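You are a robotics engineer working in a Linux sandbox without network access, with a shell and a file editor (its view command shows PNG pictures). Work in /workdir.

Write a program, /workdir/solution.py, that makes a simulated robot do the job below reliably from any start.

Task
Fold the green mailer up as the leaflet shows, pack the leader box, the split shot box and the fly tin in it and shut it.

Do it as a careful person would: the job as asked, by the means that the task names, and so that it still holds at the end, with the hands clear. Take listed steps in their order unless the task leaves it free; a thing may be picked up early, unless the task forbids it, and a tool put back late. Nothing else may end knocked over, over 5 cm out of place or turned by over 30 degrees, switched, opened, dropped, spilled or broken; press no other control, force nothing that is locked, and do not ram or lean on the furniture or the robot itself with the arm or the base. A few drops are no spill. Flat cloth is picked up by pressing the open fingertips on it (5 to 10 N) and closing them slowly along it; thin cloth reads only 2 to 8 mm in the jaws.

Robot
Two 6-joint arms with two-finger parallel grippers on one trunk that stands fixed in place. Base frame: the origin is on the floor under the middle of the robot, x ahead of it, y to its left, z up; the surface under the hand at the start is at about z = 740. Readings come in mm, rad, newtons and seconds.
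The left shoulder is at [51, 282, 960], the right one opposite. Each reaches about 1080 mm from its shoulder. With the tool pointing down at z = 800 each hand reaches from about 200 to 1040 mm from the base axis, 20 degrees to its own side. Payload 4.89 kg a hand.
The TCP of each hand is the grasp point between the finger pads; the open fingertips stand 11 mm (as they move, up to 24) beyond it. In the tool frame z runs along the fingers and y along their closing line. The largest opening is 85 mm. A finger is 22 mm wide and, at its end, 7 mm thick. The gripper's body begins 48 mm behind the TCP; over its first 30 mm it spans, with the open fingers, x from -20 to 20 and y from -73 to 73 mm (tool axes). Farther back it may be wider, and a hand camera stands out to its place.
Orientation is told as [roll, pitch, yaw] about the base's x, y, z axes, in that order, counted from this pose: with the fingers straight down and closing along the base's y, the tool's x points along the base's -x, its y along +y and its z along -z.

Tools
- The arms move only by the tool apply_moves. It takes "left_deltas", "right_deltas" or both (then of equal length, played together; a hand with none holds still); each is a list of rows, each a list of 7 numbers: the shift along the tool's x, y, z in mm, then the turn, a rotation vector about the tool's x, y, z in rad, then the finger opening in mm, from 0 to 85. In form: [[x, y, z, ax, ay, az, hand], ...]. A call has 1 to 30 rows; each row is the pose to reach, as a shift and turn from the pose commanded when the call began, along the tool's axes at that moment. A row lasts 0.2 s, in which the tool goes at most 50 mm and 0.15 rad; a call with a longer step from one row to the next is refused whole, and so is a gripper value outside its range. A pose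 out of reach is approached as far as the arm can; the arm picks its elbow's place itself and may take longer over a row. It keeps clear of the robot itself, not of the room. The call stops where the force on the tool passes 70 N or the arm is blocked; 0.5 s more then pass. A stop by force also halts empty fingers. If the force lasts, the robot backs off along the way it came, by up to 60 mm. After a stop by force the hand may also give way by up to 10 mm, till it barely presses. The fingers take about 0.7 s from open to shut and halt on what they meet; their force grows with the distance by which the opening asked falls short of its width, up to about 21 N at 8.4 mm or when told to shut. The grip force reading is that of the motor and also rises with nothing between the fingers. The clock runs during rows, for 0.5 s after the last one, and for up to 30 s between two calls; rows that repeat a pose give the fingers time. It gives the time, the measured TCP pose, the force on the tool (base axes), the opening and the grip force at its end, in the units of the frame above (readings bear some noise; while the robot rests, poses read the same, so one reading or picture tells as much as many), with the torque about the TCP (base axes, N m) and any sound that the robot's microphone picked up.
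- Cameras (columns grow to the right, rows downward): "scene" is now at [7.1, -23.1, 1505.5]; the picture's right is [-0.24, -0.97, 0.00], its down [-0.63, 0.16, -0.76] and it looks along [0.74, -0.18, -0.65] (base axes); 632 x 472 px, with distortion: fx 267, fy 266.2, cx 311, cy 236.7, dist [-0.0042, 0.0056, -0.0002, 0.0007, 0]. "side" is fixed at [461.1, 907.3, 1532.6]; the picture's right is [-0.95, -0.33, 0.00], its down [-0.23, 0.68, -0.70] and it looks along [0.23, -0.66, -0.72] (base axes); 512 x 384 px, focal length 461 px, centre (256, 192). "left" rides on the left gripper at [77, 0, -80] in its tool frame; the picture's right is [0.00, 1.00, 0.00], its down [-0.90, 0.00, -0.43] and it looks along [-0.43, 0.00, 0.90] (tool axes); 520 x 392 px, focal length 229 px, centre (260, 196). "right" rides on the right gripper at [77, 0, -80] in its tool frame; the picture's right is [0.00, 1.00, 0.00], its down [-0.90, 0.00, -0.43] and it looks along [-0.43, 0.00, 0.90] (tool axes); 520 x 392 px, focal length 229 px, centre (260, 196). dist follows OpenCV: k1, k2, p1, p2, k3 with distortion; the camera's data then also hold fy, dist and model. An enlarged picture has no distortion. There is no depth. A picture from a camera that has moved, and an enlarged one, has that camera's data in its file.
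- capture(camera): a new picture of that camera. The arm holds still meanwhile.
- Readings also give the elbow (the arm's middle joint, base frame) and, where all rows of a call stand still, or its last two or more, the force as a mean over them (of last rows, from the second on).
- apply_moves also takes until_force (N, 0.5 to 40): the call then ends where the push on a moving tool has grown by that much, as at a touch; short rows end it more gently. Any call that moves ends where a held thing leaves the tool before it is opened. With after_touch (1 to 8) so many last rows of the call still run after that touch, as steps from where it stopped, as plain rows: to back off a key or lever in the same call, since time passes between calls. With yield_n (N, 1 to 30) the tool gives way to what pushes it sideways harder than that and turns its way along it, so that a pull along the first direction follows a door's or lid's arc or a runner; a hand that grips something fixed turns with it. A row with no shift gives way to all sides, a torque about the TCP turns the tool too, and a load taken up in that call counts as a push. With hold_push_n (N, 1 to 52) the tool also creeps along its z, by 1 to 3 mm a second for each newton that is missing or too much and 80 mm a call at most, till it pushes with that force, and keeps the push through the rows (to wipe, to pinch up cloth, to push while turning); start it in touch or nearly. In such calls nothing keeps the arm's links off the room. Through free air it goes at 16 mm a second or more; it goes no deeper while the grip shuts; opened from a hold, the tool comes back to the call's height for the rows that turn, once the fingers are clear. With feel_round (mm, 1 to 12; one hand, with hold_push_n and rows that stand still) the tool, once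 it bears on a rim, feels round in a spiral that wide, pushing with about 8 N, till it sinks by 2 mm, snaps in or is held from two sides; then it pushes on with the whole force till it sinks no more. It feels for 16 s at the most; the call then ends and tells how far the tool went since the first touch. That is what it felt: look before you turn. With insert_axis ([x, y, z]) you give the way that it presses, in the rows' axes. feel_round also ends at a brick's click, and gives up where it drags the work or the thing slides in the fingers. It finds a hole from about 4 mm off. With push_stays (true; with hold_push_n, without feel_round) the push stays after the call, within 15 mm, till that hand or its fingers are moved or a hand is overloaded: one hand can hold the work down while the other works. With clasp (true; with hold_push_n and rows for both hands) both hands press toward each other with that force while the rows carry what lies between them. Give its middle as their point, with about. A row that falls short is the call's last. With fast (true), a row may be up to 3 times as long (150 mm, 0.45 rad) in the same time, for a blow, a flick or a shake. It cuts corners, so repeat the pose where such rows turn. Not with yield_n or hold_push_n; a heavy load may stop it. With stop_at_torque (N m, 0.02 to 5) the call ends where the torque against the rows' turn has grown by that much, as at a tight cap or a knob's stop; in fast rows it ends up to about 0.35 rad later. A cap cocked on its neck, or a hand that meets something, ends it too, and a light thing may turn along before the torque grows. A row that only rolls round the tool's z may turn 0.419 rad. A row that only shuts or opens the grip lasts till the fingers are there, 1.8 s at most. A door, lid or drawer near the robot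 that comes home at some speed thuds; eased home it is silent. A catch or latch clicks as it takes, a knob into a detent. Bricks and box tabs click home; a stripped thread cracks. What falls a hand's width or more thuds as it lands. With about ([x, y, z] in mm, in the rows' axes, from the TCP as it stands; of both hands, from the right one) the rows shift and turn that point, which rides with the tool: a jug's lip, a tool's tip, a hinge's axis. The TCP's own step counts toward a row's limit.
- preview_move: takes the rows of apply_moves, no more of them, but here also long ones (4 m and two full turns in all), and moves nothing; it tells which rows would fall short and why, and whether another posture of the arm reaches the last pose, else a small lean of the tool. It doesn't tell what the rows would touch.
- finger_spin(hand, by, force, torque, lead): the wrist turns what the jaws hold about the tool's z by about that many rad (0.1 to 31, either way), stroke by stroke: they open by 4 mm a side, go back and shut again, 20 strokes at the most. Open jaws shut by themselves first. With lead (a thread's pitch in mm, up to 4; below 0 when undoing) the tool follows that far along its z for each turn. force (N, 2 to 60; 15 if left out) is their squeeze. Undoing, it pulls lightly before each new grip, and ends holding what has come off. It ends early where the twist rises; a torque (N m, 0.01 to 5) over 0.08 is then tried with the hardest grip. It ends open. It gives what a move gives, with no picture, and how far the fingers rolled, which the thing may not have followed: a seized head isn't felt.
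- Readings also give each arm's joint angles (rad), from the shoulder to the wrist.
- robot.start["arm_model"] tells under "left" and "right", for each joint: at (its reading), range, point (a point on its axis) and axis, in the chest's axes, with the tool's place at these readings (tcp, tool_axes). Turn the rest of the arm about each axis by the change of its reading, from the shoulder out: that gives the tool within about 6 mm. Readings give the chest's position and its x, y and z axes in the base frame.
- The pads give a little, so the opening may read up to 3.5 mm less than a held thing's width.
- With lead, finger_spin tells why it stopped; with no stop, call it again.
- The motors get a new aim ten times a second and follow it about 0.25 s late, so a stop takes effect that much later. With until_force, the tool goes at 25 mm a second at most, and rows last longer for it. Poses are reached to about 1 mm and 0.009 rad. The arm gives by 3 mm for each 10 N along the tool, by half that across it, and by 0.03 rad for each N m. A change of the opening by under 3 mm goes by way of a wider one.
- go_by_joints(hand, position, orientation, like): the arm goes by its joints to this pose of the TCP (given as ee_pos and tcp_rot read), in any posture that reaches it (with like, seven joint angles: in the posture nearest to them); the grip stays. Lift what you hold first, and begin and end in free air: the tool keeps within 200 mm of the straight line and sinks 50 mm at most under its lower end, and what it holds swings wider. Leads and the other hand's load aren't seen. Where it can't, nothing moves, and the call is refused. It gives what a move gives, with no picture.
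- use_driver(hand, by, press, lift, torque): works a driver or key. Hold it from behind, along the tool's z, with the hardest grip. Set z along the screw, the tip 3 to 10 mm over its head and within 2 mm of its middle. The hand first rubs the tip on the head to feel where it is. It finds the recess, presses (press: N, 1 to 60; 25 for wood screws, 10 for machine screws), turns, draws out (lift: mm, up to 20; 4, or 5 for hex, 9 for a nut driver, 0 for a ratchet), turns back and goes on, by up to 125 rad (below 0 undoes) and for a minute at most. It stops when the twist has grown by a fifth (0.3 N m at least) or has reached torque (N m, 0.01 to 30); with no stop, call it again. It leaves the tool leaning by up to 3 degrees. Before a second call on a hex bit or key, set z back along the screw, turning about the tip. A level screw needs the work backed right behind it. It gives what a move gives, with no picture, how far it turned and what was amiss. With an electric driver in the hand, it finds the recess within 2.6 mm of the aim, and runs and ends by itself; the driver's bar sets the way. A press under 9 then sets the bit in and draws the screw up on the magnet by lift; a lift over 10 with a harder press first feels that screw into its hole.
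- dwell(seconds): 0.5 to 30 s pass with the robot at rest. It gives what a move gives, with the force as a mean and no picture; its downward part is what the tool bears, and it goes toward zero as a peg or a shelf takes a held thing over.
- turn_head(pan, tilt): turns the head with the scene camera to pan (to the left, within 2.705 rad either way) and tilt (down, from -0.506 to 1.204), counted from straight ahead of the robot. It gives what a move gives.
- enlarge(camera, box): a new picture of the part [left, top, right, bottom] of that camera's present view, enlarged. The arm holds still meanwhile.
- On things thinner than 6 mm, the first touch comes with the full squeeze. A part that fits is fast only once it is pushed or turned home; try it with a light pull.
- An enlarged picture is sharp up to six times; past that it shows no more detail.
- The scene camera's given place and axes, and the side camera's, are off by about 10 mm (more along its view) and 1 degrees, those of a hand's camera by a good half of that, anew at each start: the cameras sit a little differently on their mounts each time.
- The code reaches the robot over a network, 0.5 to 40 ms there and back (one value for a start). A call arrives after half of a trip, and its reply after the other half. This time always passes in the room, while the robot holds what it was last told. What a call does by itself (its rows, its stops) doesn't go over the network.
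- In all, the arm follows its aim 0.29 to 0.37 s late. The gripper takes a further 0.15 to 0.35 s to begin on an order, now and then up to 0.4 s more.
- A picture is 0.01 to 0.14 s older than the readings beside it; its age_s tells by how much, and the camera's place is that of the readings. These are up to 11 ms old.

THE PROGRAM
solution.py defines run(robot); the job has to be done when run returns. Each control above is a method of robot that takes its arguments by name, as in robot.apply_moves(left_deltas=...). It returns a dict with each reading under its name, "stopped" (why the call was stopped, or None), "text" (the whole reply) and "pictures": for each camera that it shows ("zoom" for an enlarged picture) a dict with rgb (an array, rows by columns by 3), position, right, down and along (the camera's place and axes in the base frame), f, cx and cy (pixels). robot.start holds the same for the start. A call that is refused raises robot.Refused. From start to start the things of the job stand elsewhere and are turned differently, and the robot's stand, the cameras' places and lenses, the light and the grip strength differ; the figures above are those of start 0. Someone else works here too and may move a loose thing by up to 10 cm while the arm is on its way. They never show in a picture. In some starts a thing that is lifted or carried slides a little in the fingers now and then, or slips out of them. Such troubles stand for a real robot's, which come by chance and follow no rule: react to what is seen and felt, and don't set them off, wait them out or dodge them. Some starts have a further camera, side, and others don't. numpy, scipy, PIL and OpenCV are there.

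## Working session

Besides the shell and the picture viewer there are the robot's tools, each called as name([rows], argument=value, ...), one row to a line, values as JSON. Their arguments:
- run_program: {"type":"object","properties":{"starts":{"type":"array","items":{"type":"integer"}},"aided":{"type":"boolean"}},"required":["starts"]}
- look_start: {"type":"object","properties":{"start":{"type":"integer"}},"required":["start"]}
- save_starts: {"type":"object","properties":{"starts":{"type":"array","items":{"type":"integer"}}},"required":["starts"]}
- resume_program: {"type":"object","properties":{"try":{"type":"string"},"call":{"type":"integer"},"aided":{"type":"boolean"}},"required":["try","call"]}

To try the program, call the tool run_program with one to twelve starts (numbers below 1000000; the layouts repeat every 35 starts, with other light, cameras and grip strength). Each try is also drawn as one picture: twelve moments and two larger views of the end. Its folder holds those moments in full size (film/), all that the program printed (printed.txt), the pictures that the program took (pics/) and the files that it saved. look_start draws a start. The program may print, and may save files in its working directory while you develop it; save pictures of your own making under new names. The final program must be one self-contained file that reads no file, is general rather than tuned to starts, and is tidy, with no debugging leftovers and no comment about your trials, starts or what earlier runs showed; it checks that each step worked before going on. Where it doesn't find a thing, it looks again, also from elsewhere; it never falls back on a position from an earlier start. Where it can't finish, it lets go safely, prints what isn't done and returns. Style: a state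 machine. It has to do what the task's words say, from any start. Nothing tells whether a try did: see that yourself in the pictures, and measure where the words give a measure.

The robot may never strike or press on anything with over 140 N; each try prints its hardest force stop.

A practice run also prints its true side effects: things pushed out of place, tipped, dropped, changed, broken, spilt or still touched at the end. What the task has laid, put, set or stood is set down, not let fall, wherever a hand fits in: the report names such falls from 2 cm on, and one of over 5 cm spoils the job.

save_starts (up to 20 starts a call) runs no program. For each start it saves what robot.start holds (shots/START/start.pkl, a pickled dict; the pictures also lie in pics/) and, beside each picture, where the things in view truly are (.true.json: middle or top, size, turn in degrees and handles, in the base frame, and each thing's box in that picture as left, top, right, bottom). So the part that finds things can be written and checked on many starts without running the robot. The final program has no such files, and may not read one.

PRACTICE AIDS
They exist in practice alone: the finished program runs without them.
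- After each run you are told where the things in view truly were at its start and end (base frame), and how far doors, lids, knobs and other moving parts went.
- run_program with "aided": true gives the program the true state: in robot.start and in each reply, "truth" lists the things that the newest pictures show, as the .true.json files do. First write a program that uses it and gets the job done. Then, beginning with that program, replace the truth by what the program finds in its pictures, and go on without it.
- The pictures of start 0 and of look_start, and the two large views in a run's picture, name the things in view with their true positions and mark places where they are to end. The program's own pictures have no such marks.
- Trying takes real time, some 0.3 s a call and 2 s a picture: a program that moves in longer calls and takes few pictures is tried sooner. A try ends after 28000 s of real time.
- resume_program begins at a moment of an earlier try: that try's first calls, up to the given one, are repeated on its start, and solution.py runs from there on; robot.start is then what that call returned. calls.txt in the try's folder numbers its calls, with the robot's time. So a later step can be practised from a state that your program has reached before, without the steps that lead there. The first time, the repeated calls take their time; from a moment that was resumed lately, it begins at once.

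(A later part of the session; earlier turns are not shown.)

View /workdir/my/a.png

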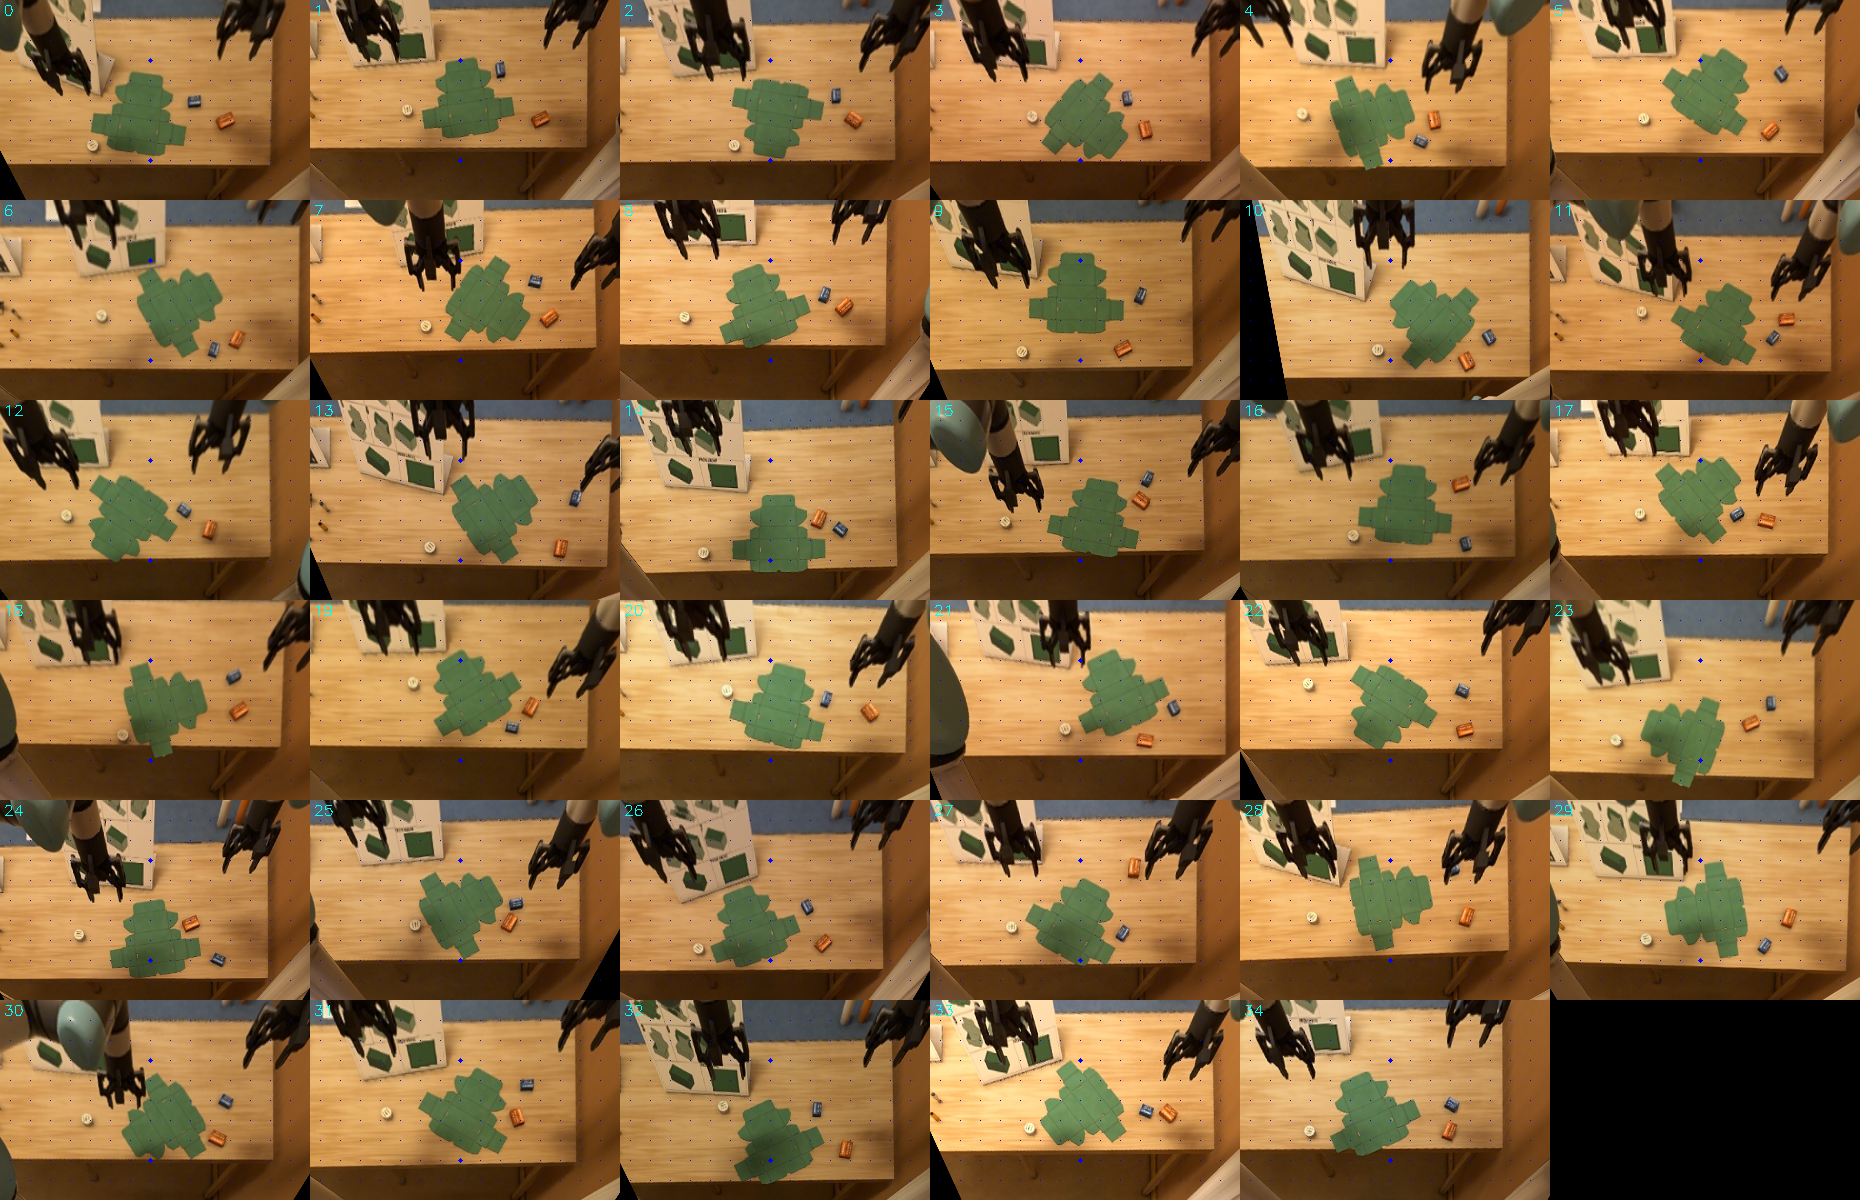

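```bash
cd /workdir; ls; ls dev runs; cat dev/p1_core.py
```

```text
dev
dump.py
mont.py
my
pics
runs
shots
solution.py
start0
dev:
e1.py
e2.py
e3.py
last.sh
lay.py
lib0.py
lib1.py
mk.sh
ortho.py
p1_core.py
p3_job.py
shim.py
tile.py

runs:
003_start4
004_start4
005_start0
006_start0
007_start0
008_start0
009_start0
010_start0
010_start14
010_start20
011_start16
"""Folds the green mailer, packs three things in it and shuts it.

The mailer's frame has its origin on the table under the middle of the base panel,
u to the mailer's right, v toward its lid and z up. Lengths are mm, angles degrees.
"""
import re
from collections import namedtuple

import cv2
import numpy as np
from scipy.spatial.transform import Rotation

X, Y, Z = np.eye(3)
HANDS = ("left", "right")
HAND = {-1: "left", 1: "right"}
SIDE = {"left": -1, "right": 1}
TOOL_DOWN = np.diag([-1.0, 1.0, -1.0])
TABLE_Z = 740.0


class Failure(Exception):
    """A step that cannot be brought off."""


# ---------------------------------------------------------------- geometry

def vec(*values):
    return np.array(values, float)


def unit(a):
    a = np.asarray(a, float)
    return a / np.linalg.norm(a)


def cos_sin(degrees):
    return np.cos(np.radians(degrees)), np.sin(np.radians(degrees))


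def turn(axis, degrees):
    return cv2.Rodrigues(unit(axis) * np.radians(degrees))[0]


def frame(rotation=np.eye(3), origin=(0, 0, 0)):
    f = np.eye(4)
    f[:3, :3], f[:3, 3] = rotation, origin
    return f


def carry(f, points):
    return np.asarray(points, float) @ f[:3, :3].T + f[:3, 3]


def table_frame(x, y, yaw):
    return frame(turn(Z, yaw), (x, y, TABLE_Z))


def steps(start, end, size):
    """Evenly spaced values after start, up to and with end."""
    return np.linspace(start, end, max(1, int(np.ceil(abs(end - start) / size))) + 1)[1:]


# ---------------------------------------------------------------- the mailer

CARD = 3.0
Panel = namedtuple("Panel", "parent hinge outward length outline")


def build_panels():
    """The blank as it lies flat: each panel's crease, reach from it and outline."""
    def whole(half):
        return half + [(-u, v) for u, v in half[::-1]]

    def flip(points, su, sv):
        return [(su * u, sv * v) for u, v in points]

    wall = [(94.8, 51.6), (94.8, 114.0)]
    notch = [(10.7, 114.0), (9.2, 108.7), (5.3, 104.8), (1.0, 103.5)]
    ear = [(94.8, 54.6), (137, 55.3), (141, 59.3), (141, 96), (116.4, 110.6), (94.8, 112)]
    wing = [(87.1, 117.4), (99, 119.7), (112, 125.8), (129, 140.6), (141, 159), (141, 188), (87.1, 207.5)]
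    flap = [(82.5, 214), (82.5, 248), (80.8, 256.5), (76, 264), (68.5, 268.8), (60, 270.5)]
    table = {"base": (None, (0, 0), (0, 1), 0, whole([(98.2, -51.6), (98.2, 51.6)])),
             "front wall": ("base", (0, -51.6), (0, -1), 62.4, flip(whole(wall + notch), 1, -1)),
             "back wall": ("base", (0, 51.6), (0, 1), 62.8, whole(wall)),
             "lid": ("back wall", (0, 114.4), (0, 1), 99.6, whole([(87.1, 114.4), (87.1, 214)])),
             "tuck flap": ("lid", (0, 214), (0, 1), 56.5, whole(flap))}
    for s, side in HAND.items():
        out = (s, 0)
        for name, parent, u0, u1, v0, v1 in (("outer wall", "base", 98.2, 161.2, 52.7, 52.7),
                                             ("wall top", side + " outer wall", 161.2, 168.1, 48.3, 48),
                                             ("inner wall", side + " wall top", 168.1, 228.7, 48, 45.6)):
            outline = flip([(u0, -v0), (u1, -v1), (u1, v1), (u0, v0)], s, 1)
            table[f"{side} {name}"] = (parent, (s * u0, 0), out, u1 - u0, outline)
        table[side + " front ear"] = ("front wall", (s * 94.8, -78), out, 46.2, flip(ear, s, -1))
        table[side + " back ear"] = ("back wall", (s * 94.8, 78), out, 46.2, flip(ear, s, 1))
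        table[side + " lid wing"] = ("lid", (s * 87.1, 173), out, 53.9, flip(wing, s, 1))
    return {name: Panel(parent, vec(*hinge, CARD / 2), vec(*out, 0), length, np.array(outline, float))
            for name, (parent, hinge, out, length, outline) in table.items()}


PANELS = build_panels()


def panel_frames(angles):
    """For each panel, the frame that takes its flat points to where they are when folded so."""
    frames = {"base": np.eye(4)}
    for name, panel in PANELS.items():
        if panel.parent:
            rotation = turn(np.cross(panel.outward, Z), angles.get(name, 0.0))
            frames[name] = frames[panel.parent] @ frame(rotation, panel.hinge - rotation @ panel.hinge)
    return frames


# ---------------------------------------------------------------- the hands

Pose = namedtuple("Pose", "tip axes gap")
PAD_HALF_WIDTH, PAD_THICKNESS = 11.0, 7.0


def tip_length(gap):
    return np.interp(gap, [0, 20, 40, 60, 72, 85], [23.8, 24.1, 22.3, 18.8, 15.5, 10.8])


def aim(wrist, camera):
    """Tool axes with the wrist in one direction from the tips and the camera toward another."""
    z = -unit(wrist)
    x = unit(vec(*camera) - z * (z @ vec(*camera)))
    return np.column_stack([x, np.cross(z, x), z])


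def tip_corners(axes, gap=0.0):
    """The outer corners of the fingertips, from the middle between them."""
    return np.array([axes @ (i * PAD_HALF_WIDTH, j * (gap / 2 + PAD_THICKNESS), 0)
                     for i in (-1, 1) for j in (-1, 1)])


def reach_toward(axes, direction, gap=0.0):
    return (tip_corners(axes, gap) @ direction).max()


def placed(f, pose):
    return Pose(carry(f, pose.tip), f[:3, :3] @ pose.axes, pose.gap)


def shifted(pose, by=(0, 0, 0), gap=None):
    return Pose(pose.tip + vec(*by), pose.axes, pose.gap if gap is None else gap)


class Hands:
    """Moves the fingertips along poses given in the base frame."""

    def __init__(self, robot):
        self.robot, self.reading = robot, robot.start
        self.heard = ""
        self.aimed = {}
        for hand in HANDS:
            self.adopt(hand, min(self.gap(hand), 85.0))

    def gap(self, hand):
        return self.reading[hand + "_finger_gap"]

    def force(self, hand):
        return vec(*self.reading[hand + "_ft_force"])

    def tool(self, hand):
        axes = Rotation.from_euler("xyz", self.reading[hand + "_tcp_rot"]).as_matrix() @ TOOL_DOWN
        return frame(axes, self.reading[hand + "_ee_pos"])

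    def measured(self, hand, gap=None):
        gap = self.gap(hand) if gap is None else gap
        return placed(self.tool(hand), Pose(tip_length(gap) * Z, np.eye(3), gap))

    def adopt(self, hand, gap):
        self.aimed[hand] = self.measured(hand, gap)

    def wait(self, seconds):
        self.reading = self.robot.dwell(seconds=seconds)

    def move(self, paths, step=45.0, spin=0.14):
        """Plays one list of poses for each hand given, in step. Tells whether they ran through."""
        rows = self.interpolate(paths, step, spin)
        done, total = 0, len(next(iter(rows.values())))
        while done < total:
            batch = {hand: poses[done:done + 30] for hand, poses in rows.items()}
            self.reading = self.robot.apply_moves(**{
                hand + "_deltas": [self.delta(self.aimed[hand], pose) for pose in poses]
                for hand, poses in batch.items()})
            self.heard += self.reading["text"]
            stop = self.reading["stopped"]
            if not stop and "short by" not in self.reading["text"]:
                self.aimed.update({hand: poses[-1] for hand, poses in batch.items()})
                done += 30
                continue
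            row = re.search(r"row (\d+)", stop or "")
            done = min(total, done + (int(row.group(1)) if row else 30))
            for hand in HANDS if stop else batch:
                self.adopt(hand, (rows[hand][done - 1] if hand in rows else self.aimed[hand]).gap)
            if not stop or "held thing" not in stop:
                return False
            done = min(done, total - 1)
        return True

    def interpolate(self, paths, step, spin):
        rows = {hand: [self.aimed[hand]] for hand in paths}
        for i in range(max(map(len, paths.values()))):
            legs = {}
            for hand, path in paths.items():
                a, b = rows[hand][-1], path[min(i, len(path) - 1)]
                legs[hand] = a, b, Rotation.from_matrix(a.axes.T @ b.axes).as_rotvec()
            count = max(max(np.linalg.norm(self.delta(a, b)[:3]) / step, np.linalg.norm(twist) / spin, 1)
                        for a, b, twist in legs.values())
            for hand, (a, b, twist) in legs.items():
                rows[hand] += [Pose(a.tip + t * (b.tip - a.tip) + (1 - t) * (tip_length(b.gap) - tip_length(a.gap)) * a.axes[:, 2],
                                    a.axes @ cv2.Rodrigues(twist * t)[0], b.gap) for t in steps(0, 1, 1.0001 / count)]
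        return {hand: poses[1:] for hand, poses in rows.items()}

    @staticmethod
    def delta(start, end):
        a, b = (pose.tip - tip_length(pose.gap) * pose.axes[:, 2] for pose in (start, end))
        twist = Rotation.from_matrix(start.axes.T @ end.axes).as_rotvec()
        return [float(value) for value in (*start.axes.T @ (b - a), *twist, end.gap)]
```

```bash
cd /workdir; cat dev/p3_job.py dev/shim.py dev/mk.sh dev/last.sh dev/tile.py
```

```text
# ---------------------------------------------------------------- the job

HOLD_DEPTH = 8.0


class Job:
    def __init__(self, robot):
        self.robot = robot
        self.hands = Hands(robot)
        self.place = np.eye(4)
        self.angles = {}

    # -- moves in the mailer's frame

    def go(self, paths, step=45.0, spin=0.14):
        world = {hand: [placed(self.place, pose) for pose in path] for hand, path in paths.items()}
        return self.hands.move(world, step, spin)

    def at(self, hand):
        return placed(np.linalg.inv(self.place), self.hands.aimed[hand])

    def felt(self, hand):
        return self.place[:3, :3].T @ self.hands.force(hand)

    def travel(self, targets, height=100.0):
        """Up, across and down to each hand's pose."""
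        paths = {}
        for hand, pose in targets.items():
            now = self.at(hand)
            paths[hand] = [shifted(now, max(0, height - now.tip[2]) * Z), shifted(pose, max(0, height - pose.tip[2]) * Z), pose]
        return self.go(paths)

    @staticmethod
    def standing(u, v, axes, gap, height):
        """The pose whose lowest fingertip corner is at that height."""
        return Pose(vec(u, v, height + reach_toward(axes, -Z, gap)), axes, gap)

    def bear_down(self, hand, depth=HOLD_DEPTH):
        now = self.at(hand)
        self.go({hand: [self.standing(*now.tip[:2], now.axes, now.gap, CARD - depth)]}, step=6)

    def beside_edge(self, hinge, outward, length):
        return Pose(vec(*hinge[:2], 8) + outward * (length + PAD_HALF_WIDTH + 7), aim(Z, outward), 0)

    def lift_edge(self, hand, hinge, outward, length, angle):
        """Presses a fingertip against a flat panel's edge and rubs it up along its arc."""
        axes = aim(Z, outward)

        def on_arc(a, radius):
            c, s = cos_sin(a)
            sink = np.interp(a, [0, 40], [CARD / 2 + 0.5, 0.5])
            return Pose(hinge + outward * (radius * c + sink * s + PAD_HALF_WIDTH) + Z * (radius * s - sink * c), axes, 0)

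        radius = length - 2.5
        self.go({hand: [on_arc(0, length + 7), on_arc(0, radius)]}, step=3)
        for _ in range(4):
            push = self.felt(hand) @ outward
            if push > 8:
                break
            radius -= np.clip((11 - push) / 3, 1, 3)
            self.go({hand: [on_arc(0, radius)] * 2}, step=3)
        self.go({hand: [on_arc(a, radius) for a in steps(0, 30, 3.5)]})
        self.go({hand: [on_arc(a, np.interp(a, [30, 75], [radius, length - 3])) for a in steps(30, angle, 5)]})
        self.go({hand: [on_arc(angle, length + 15)]}, step=6)

    def lift_front_wall(self):
        wall = PANELS["front wall"]
        edge = wall.hinge - 25 * X, wall.outward, wall.length
        self.travel({"left": self.beside_edge(*edge),
                     "right": self.standing(10, 12, aim((0, 0.4, 1), -Y), 70, 12)})
        self.bear_down("right")
        self.lift_edge("left", *edge, 75)
        self.observe()

    def crease_front_wall(self):
        wall = PANELS["front wall"]
        axes = aim((0, -0.7, 1), -Y)

        def pushing(a, radius=50):
            point = carry(panel_frames({"front wall": a})["front wall"], (-25, wall.hinge[1] - radius, 0))
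            return Pose(point + PAD_HALF_WIDTH * axes[:, 0], axes, 0)

        self.go({"left": [pushing(50, 95), pushing(22, 80), pushing(24)]})
        self.go({"left": [pushing(a) for a in steps(24, 142, 8)]})
        self.hands.wait(9)
        self.go({"left": [pushing(a) for a in steps(142, 70, 12)] + [pushing(60, 90)]})
        self.observe()

    def lift_back_ear(self):
        ear = PANELS["right back ear"]
        edge = ear.hinge, ear.outward, ear.length
        self.travel({"left": Pose(vec(-150, -60, 110), aim((-0.2, -0.3, 1), -Y), 70), "right": shifted(self.beside_edge(*edge), 100 * Z)})
        self.travel({"right": self.beside_edge(*edge),
                     "left": self.standing(0, 12, aim((0, -0.4, 1), -Y), 70, 12)})
        self.bear_down("left")
        self.lift_edge("right", *edge, 85)
        self.observe()

    def crease_back_wall(self):
        def on_ear(wall, ear, slant, gap, back=0.0):
            c, s = cos_sin(slant)
            grip = Pose(vec(117, 70, CARD / 2) + back * vec(c, s, 0), aim((c, s, 0), -Y), gap)
            return placed(panel_frames({"back wall": wall, "right back ear": ear})["right back ear"], grip)

        def swung(wall, gap=0):
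            return on_ear(wall, np.interp(wall, [0, 90, 140], [48, 5, -10]), np.interp(wall, [0, 80], [15, 45]), gap)

        self.go({"right": [shifted(on_ear(0, 45, 15, 14, 40), 30 * Z), on_ear(0, 45, 15, 14, 40)]})
        self.go({"right": [on_ear(0, 45, 15, 14), swung(0, 14)]}, step=10)
        self.go({"right": [swung(0)] * 2})
        self.snap()
        self.go({"right": [swung(a) for a in steps(0, 45, 5)]})
        self.go({"right": [swung(a) for a in steps(45, 85, 5)]})
        self.snap()
        now = self.at("left")
        self.go({"left": [shifted(now, (0, -15, 90)), shifted(now, (-240, -60, 110))]})
        self.go({"right": [swung(a) for a in steps(85, 115, 5)]})
        self.go({"right": [swung(a) for a in steps(115, 142, 5)]})
        self.hands.wait(9)
        self.snap()
        self.go({"right": [swung(a) for a in steps(142, 84, 8)]})
        self.go({"right": [swung(84, 20)] * 2 + [on_ear(84, 5, 45, 20, 60)]})
        self.observe()


# ================= dev shim
import time
T0=time.time(); LOG=open('log.txt','w')
np.set_printoptions(precision=1, suppress=True, linewidth=200)
def log(*a): print(*a,file=LOG,flush=True)
SHORT={'front wall':'F','back wall':'B','lid':'lid','tuck flap':'T'}
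def short(n): return SHORT.get(n,''.join(w[0] for w in n.split()))
def truth_angles(r): return {t['name'].replace('green mailer ',''):t['now'] for t in r.get('truth',[]) if 'now' in t}
class DevRobot:
    def __init__(s,robot): s.r=robot; s.start=robot.start; s.Refused=robot.Refused; s.n=0; s.job=None; s.prev={}; s.last=robot.start; s.pl={}
    def __getattr__(s,name):
        def f(**kw):
            r=getattr(s.r,name)(**kw); s.n+=1
            if 'truth' in r: s.last=r
            if name in('apply_moves','dwell') and s.job is not None and VERBOSE:
                inv=np.linalg.inv(s.job.place); out=[]
                for h in HANDS:
                    A=Rotation.from_euler('xyz',r[h+'_tcp_rot']).as_matrix()@TOOL_DOWN
                    tip=carry(inv,vec(*r[h+'_ee_pos'])+tip_length(r[h+'_finger_gap'])*A[:,2]); F=inv[:3,:3]@vec(*r[h+'_ft_force'])
                    if h+'_deltas' in kw: out.append(f"{h[0].upper()}({tip[0]:.0f},{tip[1]:.0f},{tip[2]:.1f})g{r[h+'_finger_gap']:.0f}")
                    if np.linalg.norm(F)>2: out.append(f"f{h[0].upper()}({F[0]:.0f},{F[1]:.0f},{F[2]:.0f})")
                extra=[l[:200] for l in r['text'].split('\n') if not re.match(r'(time|left_|right_|chest|head pan|(left|right) joints allow)',l)]
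                log(f" {s.n} t{r['time']:.0f}",*out,'|',s.changes(r),*extra)
            elif 'truth' in r and VERBOSE:
                c=s.changes(r)
                if c: log(f' {s.n} {name} |',c)
            return r
        return f
    def changes(s,r):
        o={short(n):round(a) for n,a in truth_angles(r).items()}
        for t in r.get('truth',[]):
            if t['name']=='green mailer': o['M']=(*map(int,t['centre'][:2]),int(t['yaw']),t['tilt'])
            elif 'foot_top_z' in t and 'leaflet' not in t['name']:
                p=carry(np.linalg.inv(true_place(r,s.job.place)),t['centre'])
                if abs(p[0])<110 and abs(p[1])<70: o[t['name'][:3]]=(*map(int,p.round()),int(t['yaw']),t['tilt'])
        c=' '.join(f'{k}={v}'.replace(' ','') for k,v in sorted(o.items()) if v!=s.prev.get(k,0)); s.prev.update(o); return c
def true_place(r,old):
    T={t['name'].replace('green mailer ',''):t for t in r.get('truth',[])}
    if 'green mailer' not in T: return old
    m=T['green mailer']; F=panel_frames(truth_angles(r)); a=[vec(0,0)]; b=[m['centre'][:2]]
    for n,t in T.items():
        if 'pivot' in t and (PANELS[n].parent=='base' or (n.endswith('top') and PANELS[n].parent in T)):
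            a.append(carry(F[n],PANELS[n].hinge)[:2]); b.append(t['pivot'][:2])
    a=np.array(a); b=np.array(b); best=min(m['yaw']+np.linspace(-.45,.45,19),key=lambda y:np.var(b-a@turn(Z,y)[:2,:2].T,0).sum()+.1*(y-m['yaw'])**2)
    return table_frame(*(b-a@turn(Z,best)[:2,:2].T).mean(0),best)
VERBOSE=True
class DevMixin:
    def snap(s,cams=('scene','side'),at=(0,20,40),w=480):
        for cam in cams:
            c=s.robot.start['pictures'].get(cam) or s.__dict__.get('c_'+cam) or s.robot.capture(camera=cam)['pictures'][cam]
            s.__dict__['c_'+cam]=c
            d=carry(s.place,at)-c['position']; z=d@c['along']; x=c['cx']+c['f']*(d@c['right'])/z; y=c['cy']+c['f']*(d@c['down'])/z
            h=w/2*c['f']/z; H,W=c['rgb'].shape[:2]
            s.robot.enlarge(camera=cam,box=[int(max(0,x-h)),int(max(0,y-h*.75)),int(min(W,x+h)),int(min(H,y+h*.75))])
class TruthJob(DevMixin,Job):
    def observe(s,*a,**k):
        s.place=true_place(s.robot.last,s.place); s.angles.update(truth_angles(s.robot.last))
def begin(robot,cls=TruthJob):
    d=DevRobot(robot); j=cls(d); d.job=j; return j
def do(j,*names):
    for n in names:
        n=n if isinstance(n,tuple) else (n,)
        log('==',*n,f'real {time.time()-T0:.0f}'); getattr(j,n[0])(*n[1:])
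#!/bin/bash
# mk.sh: body of run() on stdin
cd /workdir; cat dev/p[0-9]_*.py dev/shim.py > solution.py; cat >> solution.py; python3 -c "import ast;ast.parse(open('solution.py').read())"
#!/bin/bash
# last.sh [cols scale]: log of the newest run and a sheet of its pictures
d=$(ls -d runs/* | sort -V | tail -1); echo $d; cat $d/log.txt | cut -c1-${W:-230}
f=$(ls $d/pics/*.png | grep -v /000_ | grep "${G:-zoom}" | sort -V); [ -n "$f" ] && python3 dev/tile.py my/a.png ${1:-3} ${2:-0.8} $f
import sys,glob
from PIL import Image,ImageDraw
# tile.py out cols scale files...
out,cols,sc=sys.argv[1],int(sys.argv[2]),float(sys.argv[3]); fs=sys.argv[4:]
ims=[Image.open(f).convert('RGB') for f in fs]
ims=[i.resize((int(i.width*sc),int(i.height*sc)),Image.LANCZOS) for i in ims]
w=max(i.width for i in ims);h=max(i.height for i in ims)
W=Image.new('RGB',(w*cols,h*((len(ims)+cols-1)//cols)))
for k,(i,f) in enumerate(zip(ims,fs)):
    ImageDraw.Draw(i).text((3,3),f.split('/')[-1],fill='cyan'); W.paste(i,(k%cols*w,k//cols*h))
W.save(out)
```

View /workdir/start0/pics/000_scene.png

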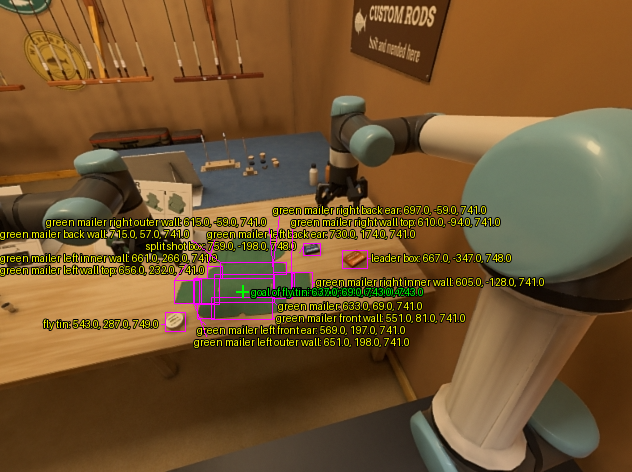

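```bash
cd /workdir; ls my pics | head -80; cat shots/0/pics/000_scene.true.json | head -c 5000; ls shots/0 shots/0/pics
```

```text
my:
a.png
m0.png
m12.png
m24.png

pics:
{"time_s": 0.0, "things": [{"name": "green mailer", "centre": [633.0, 69.0, 741.0], "size": [196.0, 103.0, 3.0], "yaw": -98.0, "tilt": 0, "foot_top_z": [740.0, 743.0], "box": [214, 274, 274, 302]}, {"name": "leader box", "centre": [667.0, -347.0, 748.0], "size": [75.0, 52.0, 17.0], "yaw": 115.0, "tilt": 0, "foot_top_z": [740.0, 757.0], "box": [342, 250, 367, 268]}, {"name": "green mailer inside", "top": [637.0, 69.0, 743.0], "size": [152.0, 76.0], "yaw": -98.0}, {"name": "split shot box", "centre": [759.0, -198.0, 748.0], "size": [60.0, 40.0, 17.0], "yaw": 96.0, "tilt": 0, "foot_top_z": [740.0, 757.0], "box": [303, 243, 320, 255]}, {"name": "fly tin", "centre": [543.0, 287.0, 749.0], "size": [53.0, 53.0, 18.0], "yaw": -57.0, "tilt": 0, "foot_top_z": [740.0, 758.0], "box": [165, 312, 185, 331]}, {"name": "green mailer left front ear", "centre": [569.0, 197.0, 741.0], "handles": [[575.0, 213.0, 741.0]], "moves": "turns", "axis": [0.99, -0.14, 0.0], "pivot": [564.0, 175.0, 741.0], "now": -0.0, "shut_open": [90.0, 0.0], "box": [197, 303, 214, 318]}, {"name": "green mailer left wall top", "centre": [656.0, 232.0, 741.0], "moves": "turns", "axis": [0.99, -0.14, 0.0], "pivot": [656.0, 229.0, 741.0], "now": -0.0, "shut_open": [90.0, 0.0], "box": [193, 279, 201, 303]}, {"name": "green mailer left inner wall", "centre": [661.0, 266.0, 741.0], "handles": [[665.0, 289.0, 741.0]], "moves": "turns", "axis": [0.99, -0.14, 0.0], "pivot": [657.0, 236.0, 741.0], "now": -0.0, "shut_open": [90.0, 0.0], "box": [174, 280, 199, 303]}, {"name": "green mailer left outer wall", "centre": [651.0, 198.0, 741.0], "moves": "turns",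 "axis": [0.99, -0.14, 0.0], "pivot": [647.0, 167.0, 741.0], "now": -0.0, "shut_open": [90.0, 0.0], "box": [194, 278, 219, 304]}, {"name": "green mailer front wall", "centre": [551.0, 81.0, 741.0], "moves": "turns", "axis": [0.14, 0.99, 0.0], "pivot": [582.0, 77.0, 741.0], "now": 0.0, "shut_open": [90.0, 0.0], "box": [211, 297, 272, 319]}, {"name": "green mailer left back ear", "centre": [730.0, 174.0, 741.0], "handles": [[729.0, 191.0, 741.0]], "moves": "turns", "axis": [0.99, -0.14, 0.0], "pivot": [729.0, 151.0, 741.0], "now": 0.0, "shut_open": [90.0, 0.0], "box": [207, 266, 222, 278]}, {"name": "green mailer right inner wall", "centre": [605.0, -128.0, 741.0], "handles": [[601.0, -151.0, 741.0]], "moves": "turns", "axis": [-0.99, 0.14, 0.0], "pivot": [609.0, -97.0, 741.0], "now": -0.0, "shut_open": [90.0, 0.0], "box": [292, 272, 312, 295]}, {"name": "green mailer right wall top", "centre": [610.0, -94.0, 741.0], "moves": "turns", "axis": [-0.99, 0.14, 0.0], "pivot": [610.0, -90.0, 741.0], "now": -0.0, "shut_open": [90.0, 0.0], "box": [291, 273, 294, 295]}, {"name": "green mailer back wall", "centre": [715.0, 57.0, 741.0], "moves": "turns", "axis": [-0.14, -0.99, 0.0], "pivot": [684.0, 62.0, 741.0], "now": -0.0, "shut_open": [90.0, 0.0], "box": [220, 262, 273, 278]}, {"name": "green mailer right outer wall", "centre": [615.0, -59.0, 741.0], "moves": "turns", "axis": [-0.99, 0.14, 0.0], "pivot": [619.0, -28.0, 741.0], "now": -0.0, "shut_open": [90.0, 0.0], "box": [273, 272, 292, 298]}, {"name": "green mailer right back ear", "centre": [697.0, -59.0, 741.0], "handles": [[691.0, -75.0, 741.0]], "moves": "turns", "axis": [-0.99, 0.14, 0.0], "pivot": [702.0, -37.0, 741.0], "now": 0.0, "shut_open": [90.0, 0.0], "box": [273, 262, 286, 274]}]}shots/0:
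pics
start.pkl

shots/0/pics:
000_left.json
000_left.png
000_left.true.json
000_right.json
000_right.png
000_right.true.json
000_scene.json
000_scene.png
000_scene.true.json
000_side.json
000_side.png
000_side.true.json
```

```bash
cd /workdir; for d in runs/*; do echo $d: $(ls $d/pics | grep png | tr '\n' ' '); done; cat runs/011_start16/log.txt | cut -c1-250
```

```text
runs/003_start4: 000_left.png 000_right.png 000_scene.png 000_side.png 001_zoom.png 002_zoom.png 003_zoom.png 004_zoom.png 005_zoom.png 006_zoom.png 007_zoom.png 008_side.png
runs/004_start4: 000_left.png 000_right.png 000_scene.png 000_side.png 002_left.png 004_left.png 005_zoom.png 006_zoom.png 007_zoom.png 008_zoom.png 009_zoom.png 010_zoom.png 011_zoom.png 012_zoom.png 013_zoom.png 016_left.png 017_zoom.png 018_zoom.png 019_zoom.png 020_zoom.png 021_zoom.png 022_zoom.png
runs/005_start0: 000_left.png 000_right.png 000_scene.png 000_side.png 038_left.png 040_left.png 043_left.png 045_left.png
runs/006_start0: 000_left.png 000_right.png 000_scene.png 000_side.png 005_zoom.png 024_zoom.png 025_zoom.png 034_zoom.png
runs/007_start0: 000_left.png 000_right.png 000_scene.png 000_side.png 028_zoom.png 029_zoom.png 036_zoom.png
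runs/008_start0: 000_left.png 000_right.png 000_scene.png 000_side.png 028_zoom.png 029_zoom.png 037_zoom.png
runs/009_start0: 038_zoom.png 079_side.png 080_zoom.png
runs/010_start0: 000_left.png 000_right.png 000_scene.png 000_side.png
runs/010_start14: 000_left.png 000_right.png 000_scene.png 000_side.png
runs/010_start20: 000_left.png 000_right.png 000_scene.png 000_side.png
runs/011_start16: 000_left.png 000_right.png 000_scene.png 000_side.png
== lift_front_wall real 0
 1 t3 L(-25,-131,7.2)g0 R(10,12,16.3)g70 | M=(701,-79,-95,0)
 2 t4 R(10,13,6.3)g72 fR(1,-6,17) | 
 3 t6 L(-25,-125,-0.1)g0 fL(-2,-5,3) fR(1,-5,17) | 
 4 t7 L(-25,-123,0.1)g0 fL(-1,-6,1) fR(-0,-1,16) | M=(703,-79,-96,0)
 5 t8 L(-25,-122,0.1)g0 fL(-1,-8,1) fR(1,-0,15) | 
 6 t9 L(-25,-121,0.1)g0 fL(-1,-10,2) fR(0,3,14) | M=(705,-79,-96,0)
 7 t12 L(-25,-111,30.3)g0 fR(1,2,15) | 
 8 t14 L(-25,-79,59.2)g0 fR(1,2,14) | 
 9 t15 L(-24,-84,76.0)g0 fR(0,2,15) | 
== crease_front_wall real 26
 10 t18 L(-24,-106,15.7)g0 fR(0,2,15) | 
 11 t21 L(-24,-22,28.1)g0 fR(1,2,14) | 
 12 t31 fR(2,2,14) | 
 13 t33 L(-24,-109,73.5)g0 fR(1,2,15) | 
== lift_back_ear real 51
 14 t34 L(-26,-106,80.2)g0 fL(-1,3,-1) R(12,10,29.6)g70 fR(1,1,-2) | M=(704,-79,-96,0) stopped in row 3 (right hand): the held thing left the tool; the commanded pose is now the measured one
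```

```bash
cd /workdir; python3 dev/tile.py my/a.png 3 0.9 runs/004_start4/pics/00{5,6,7,8,9}_zoom.png runs/004_start4/pics/01{0,1,2,3}_zoom.png
```

```text
(no output)
```

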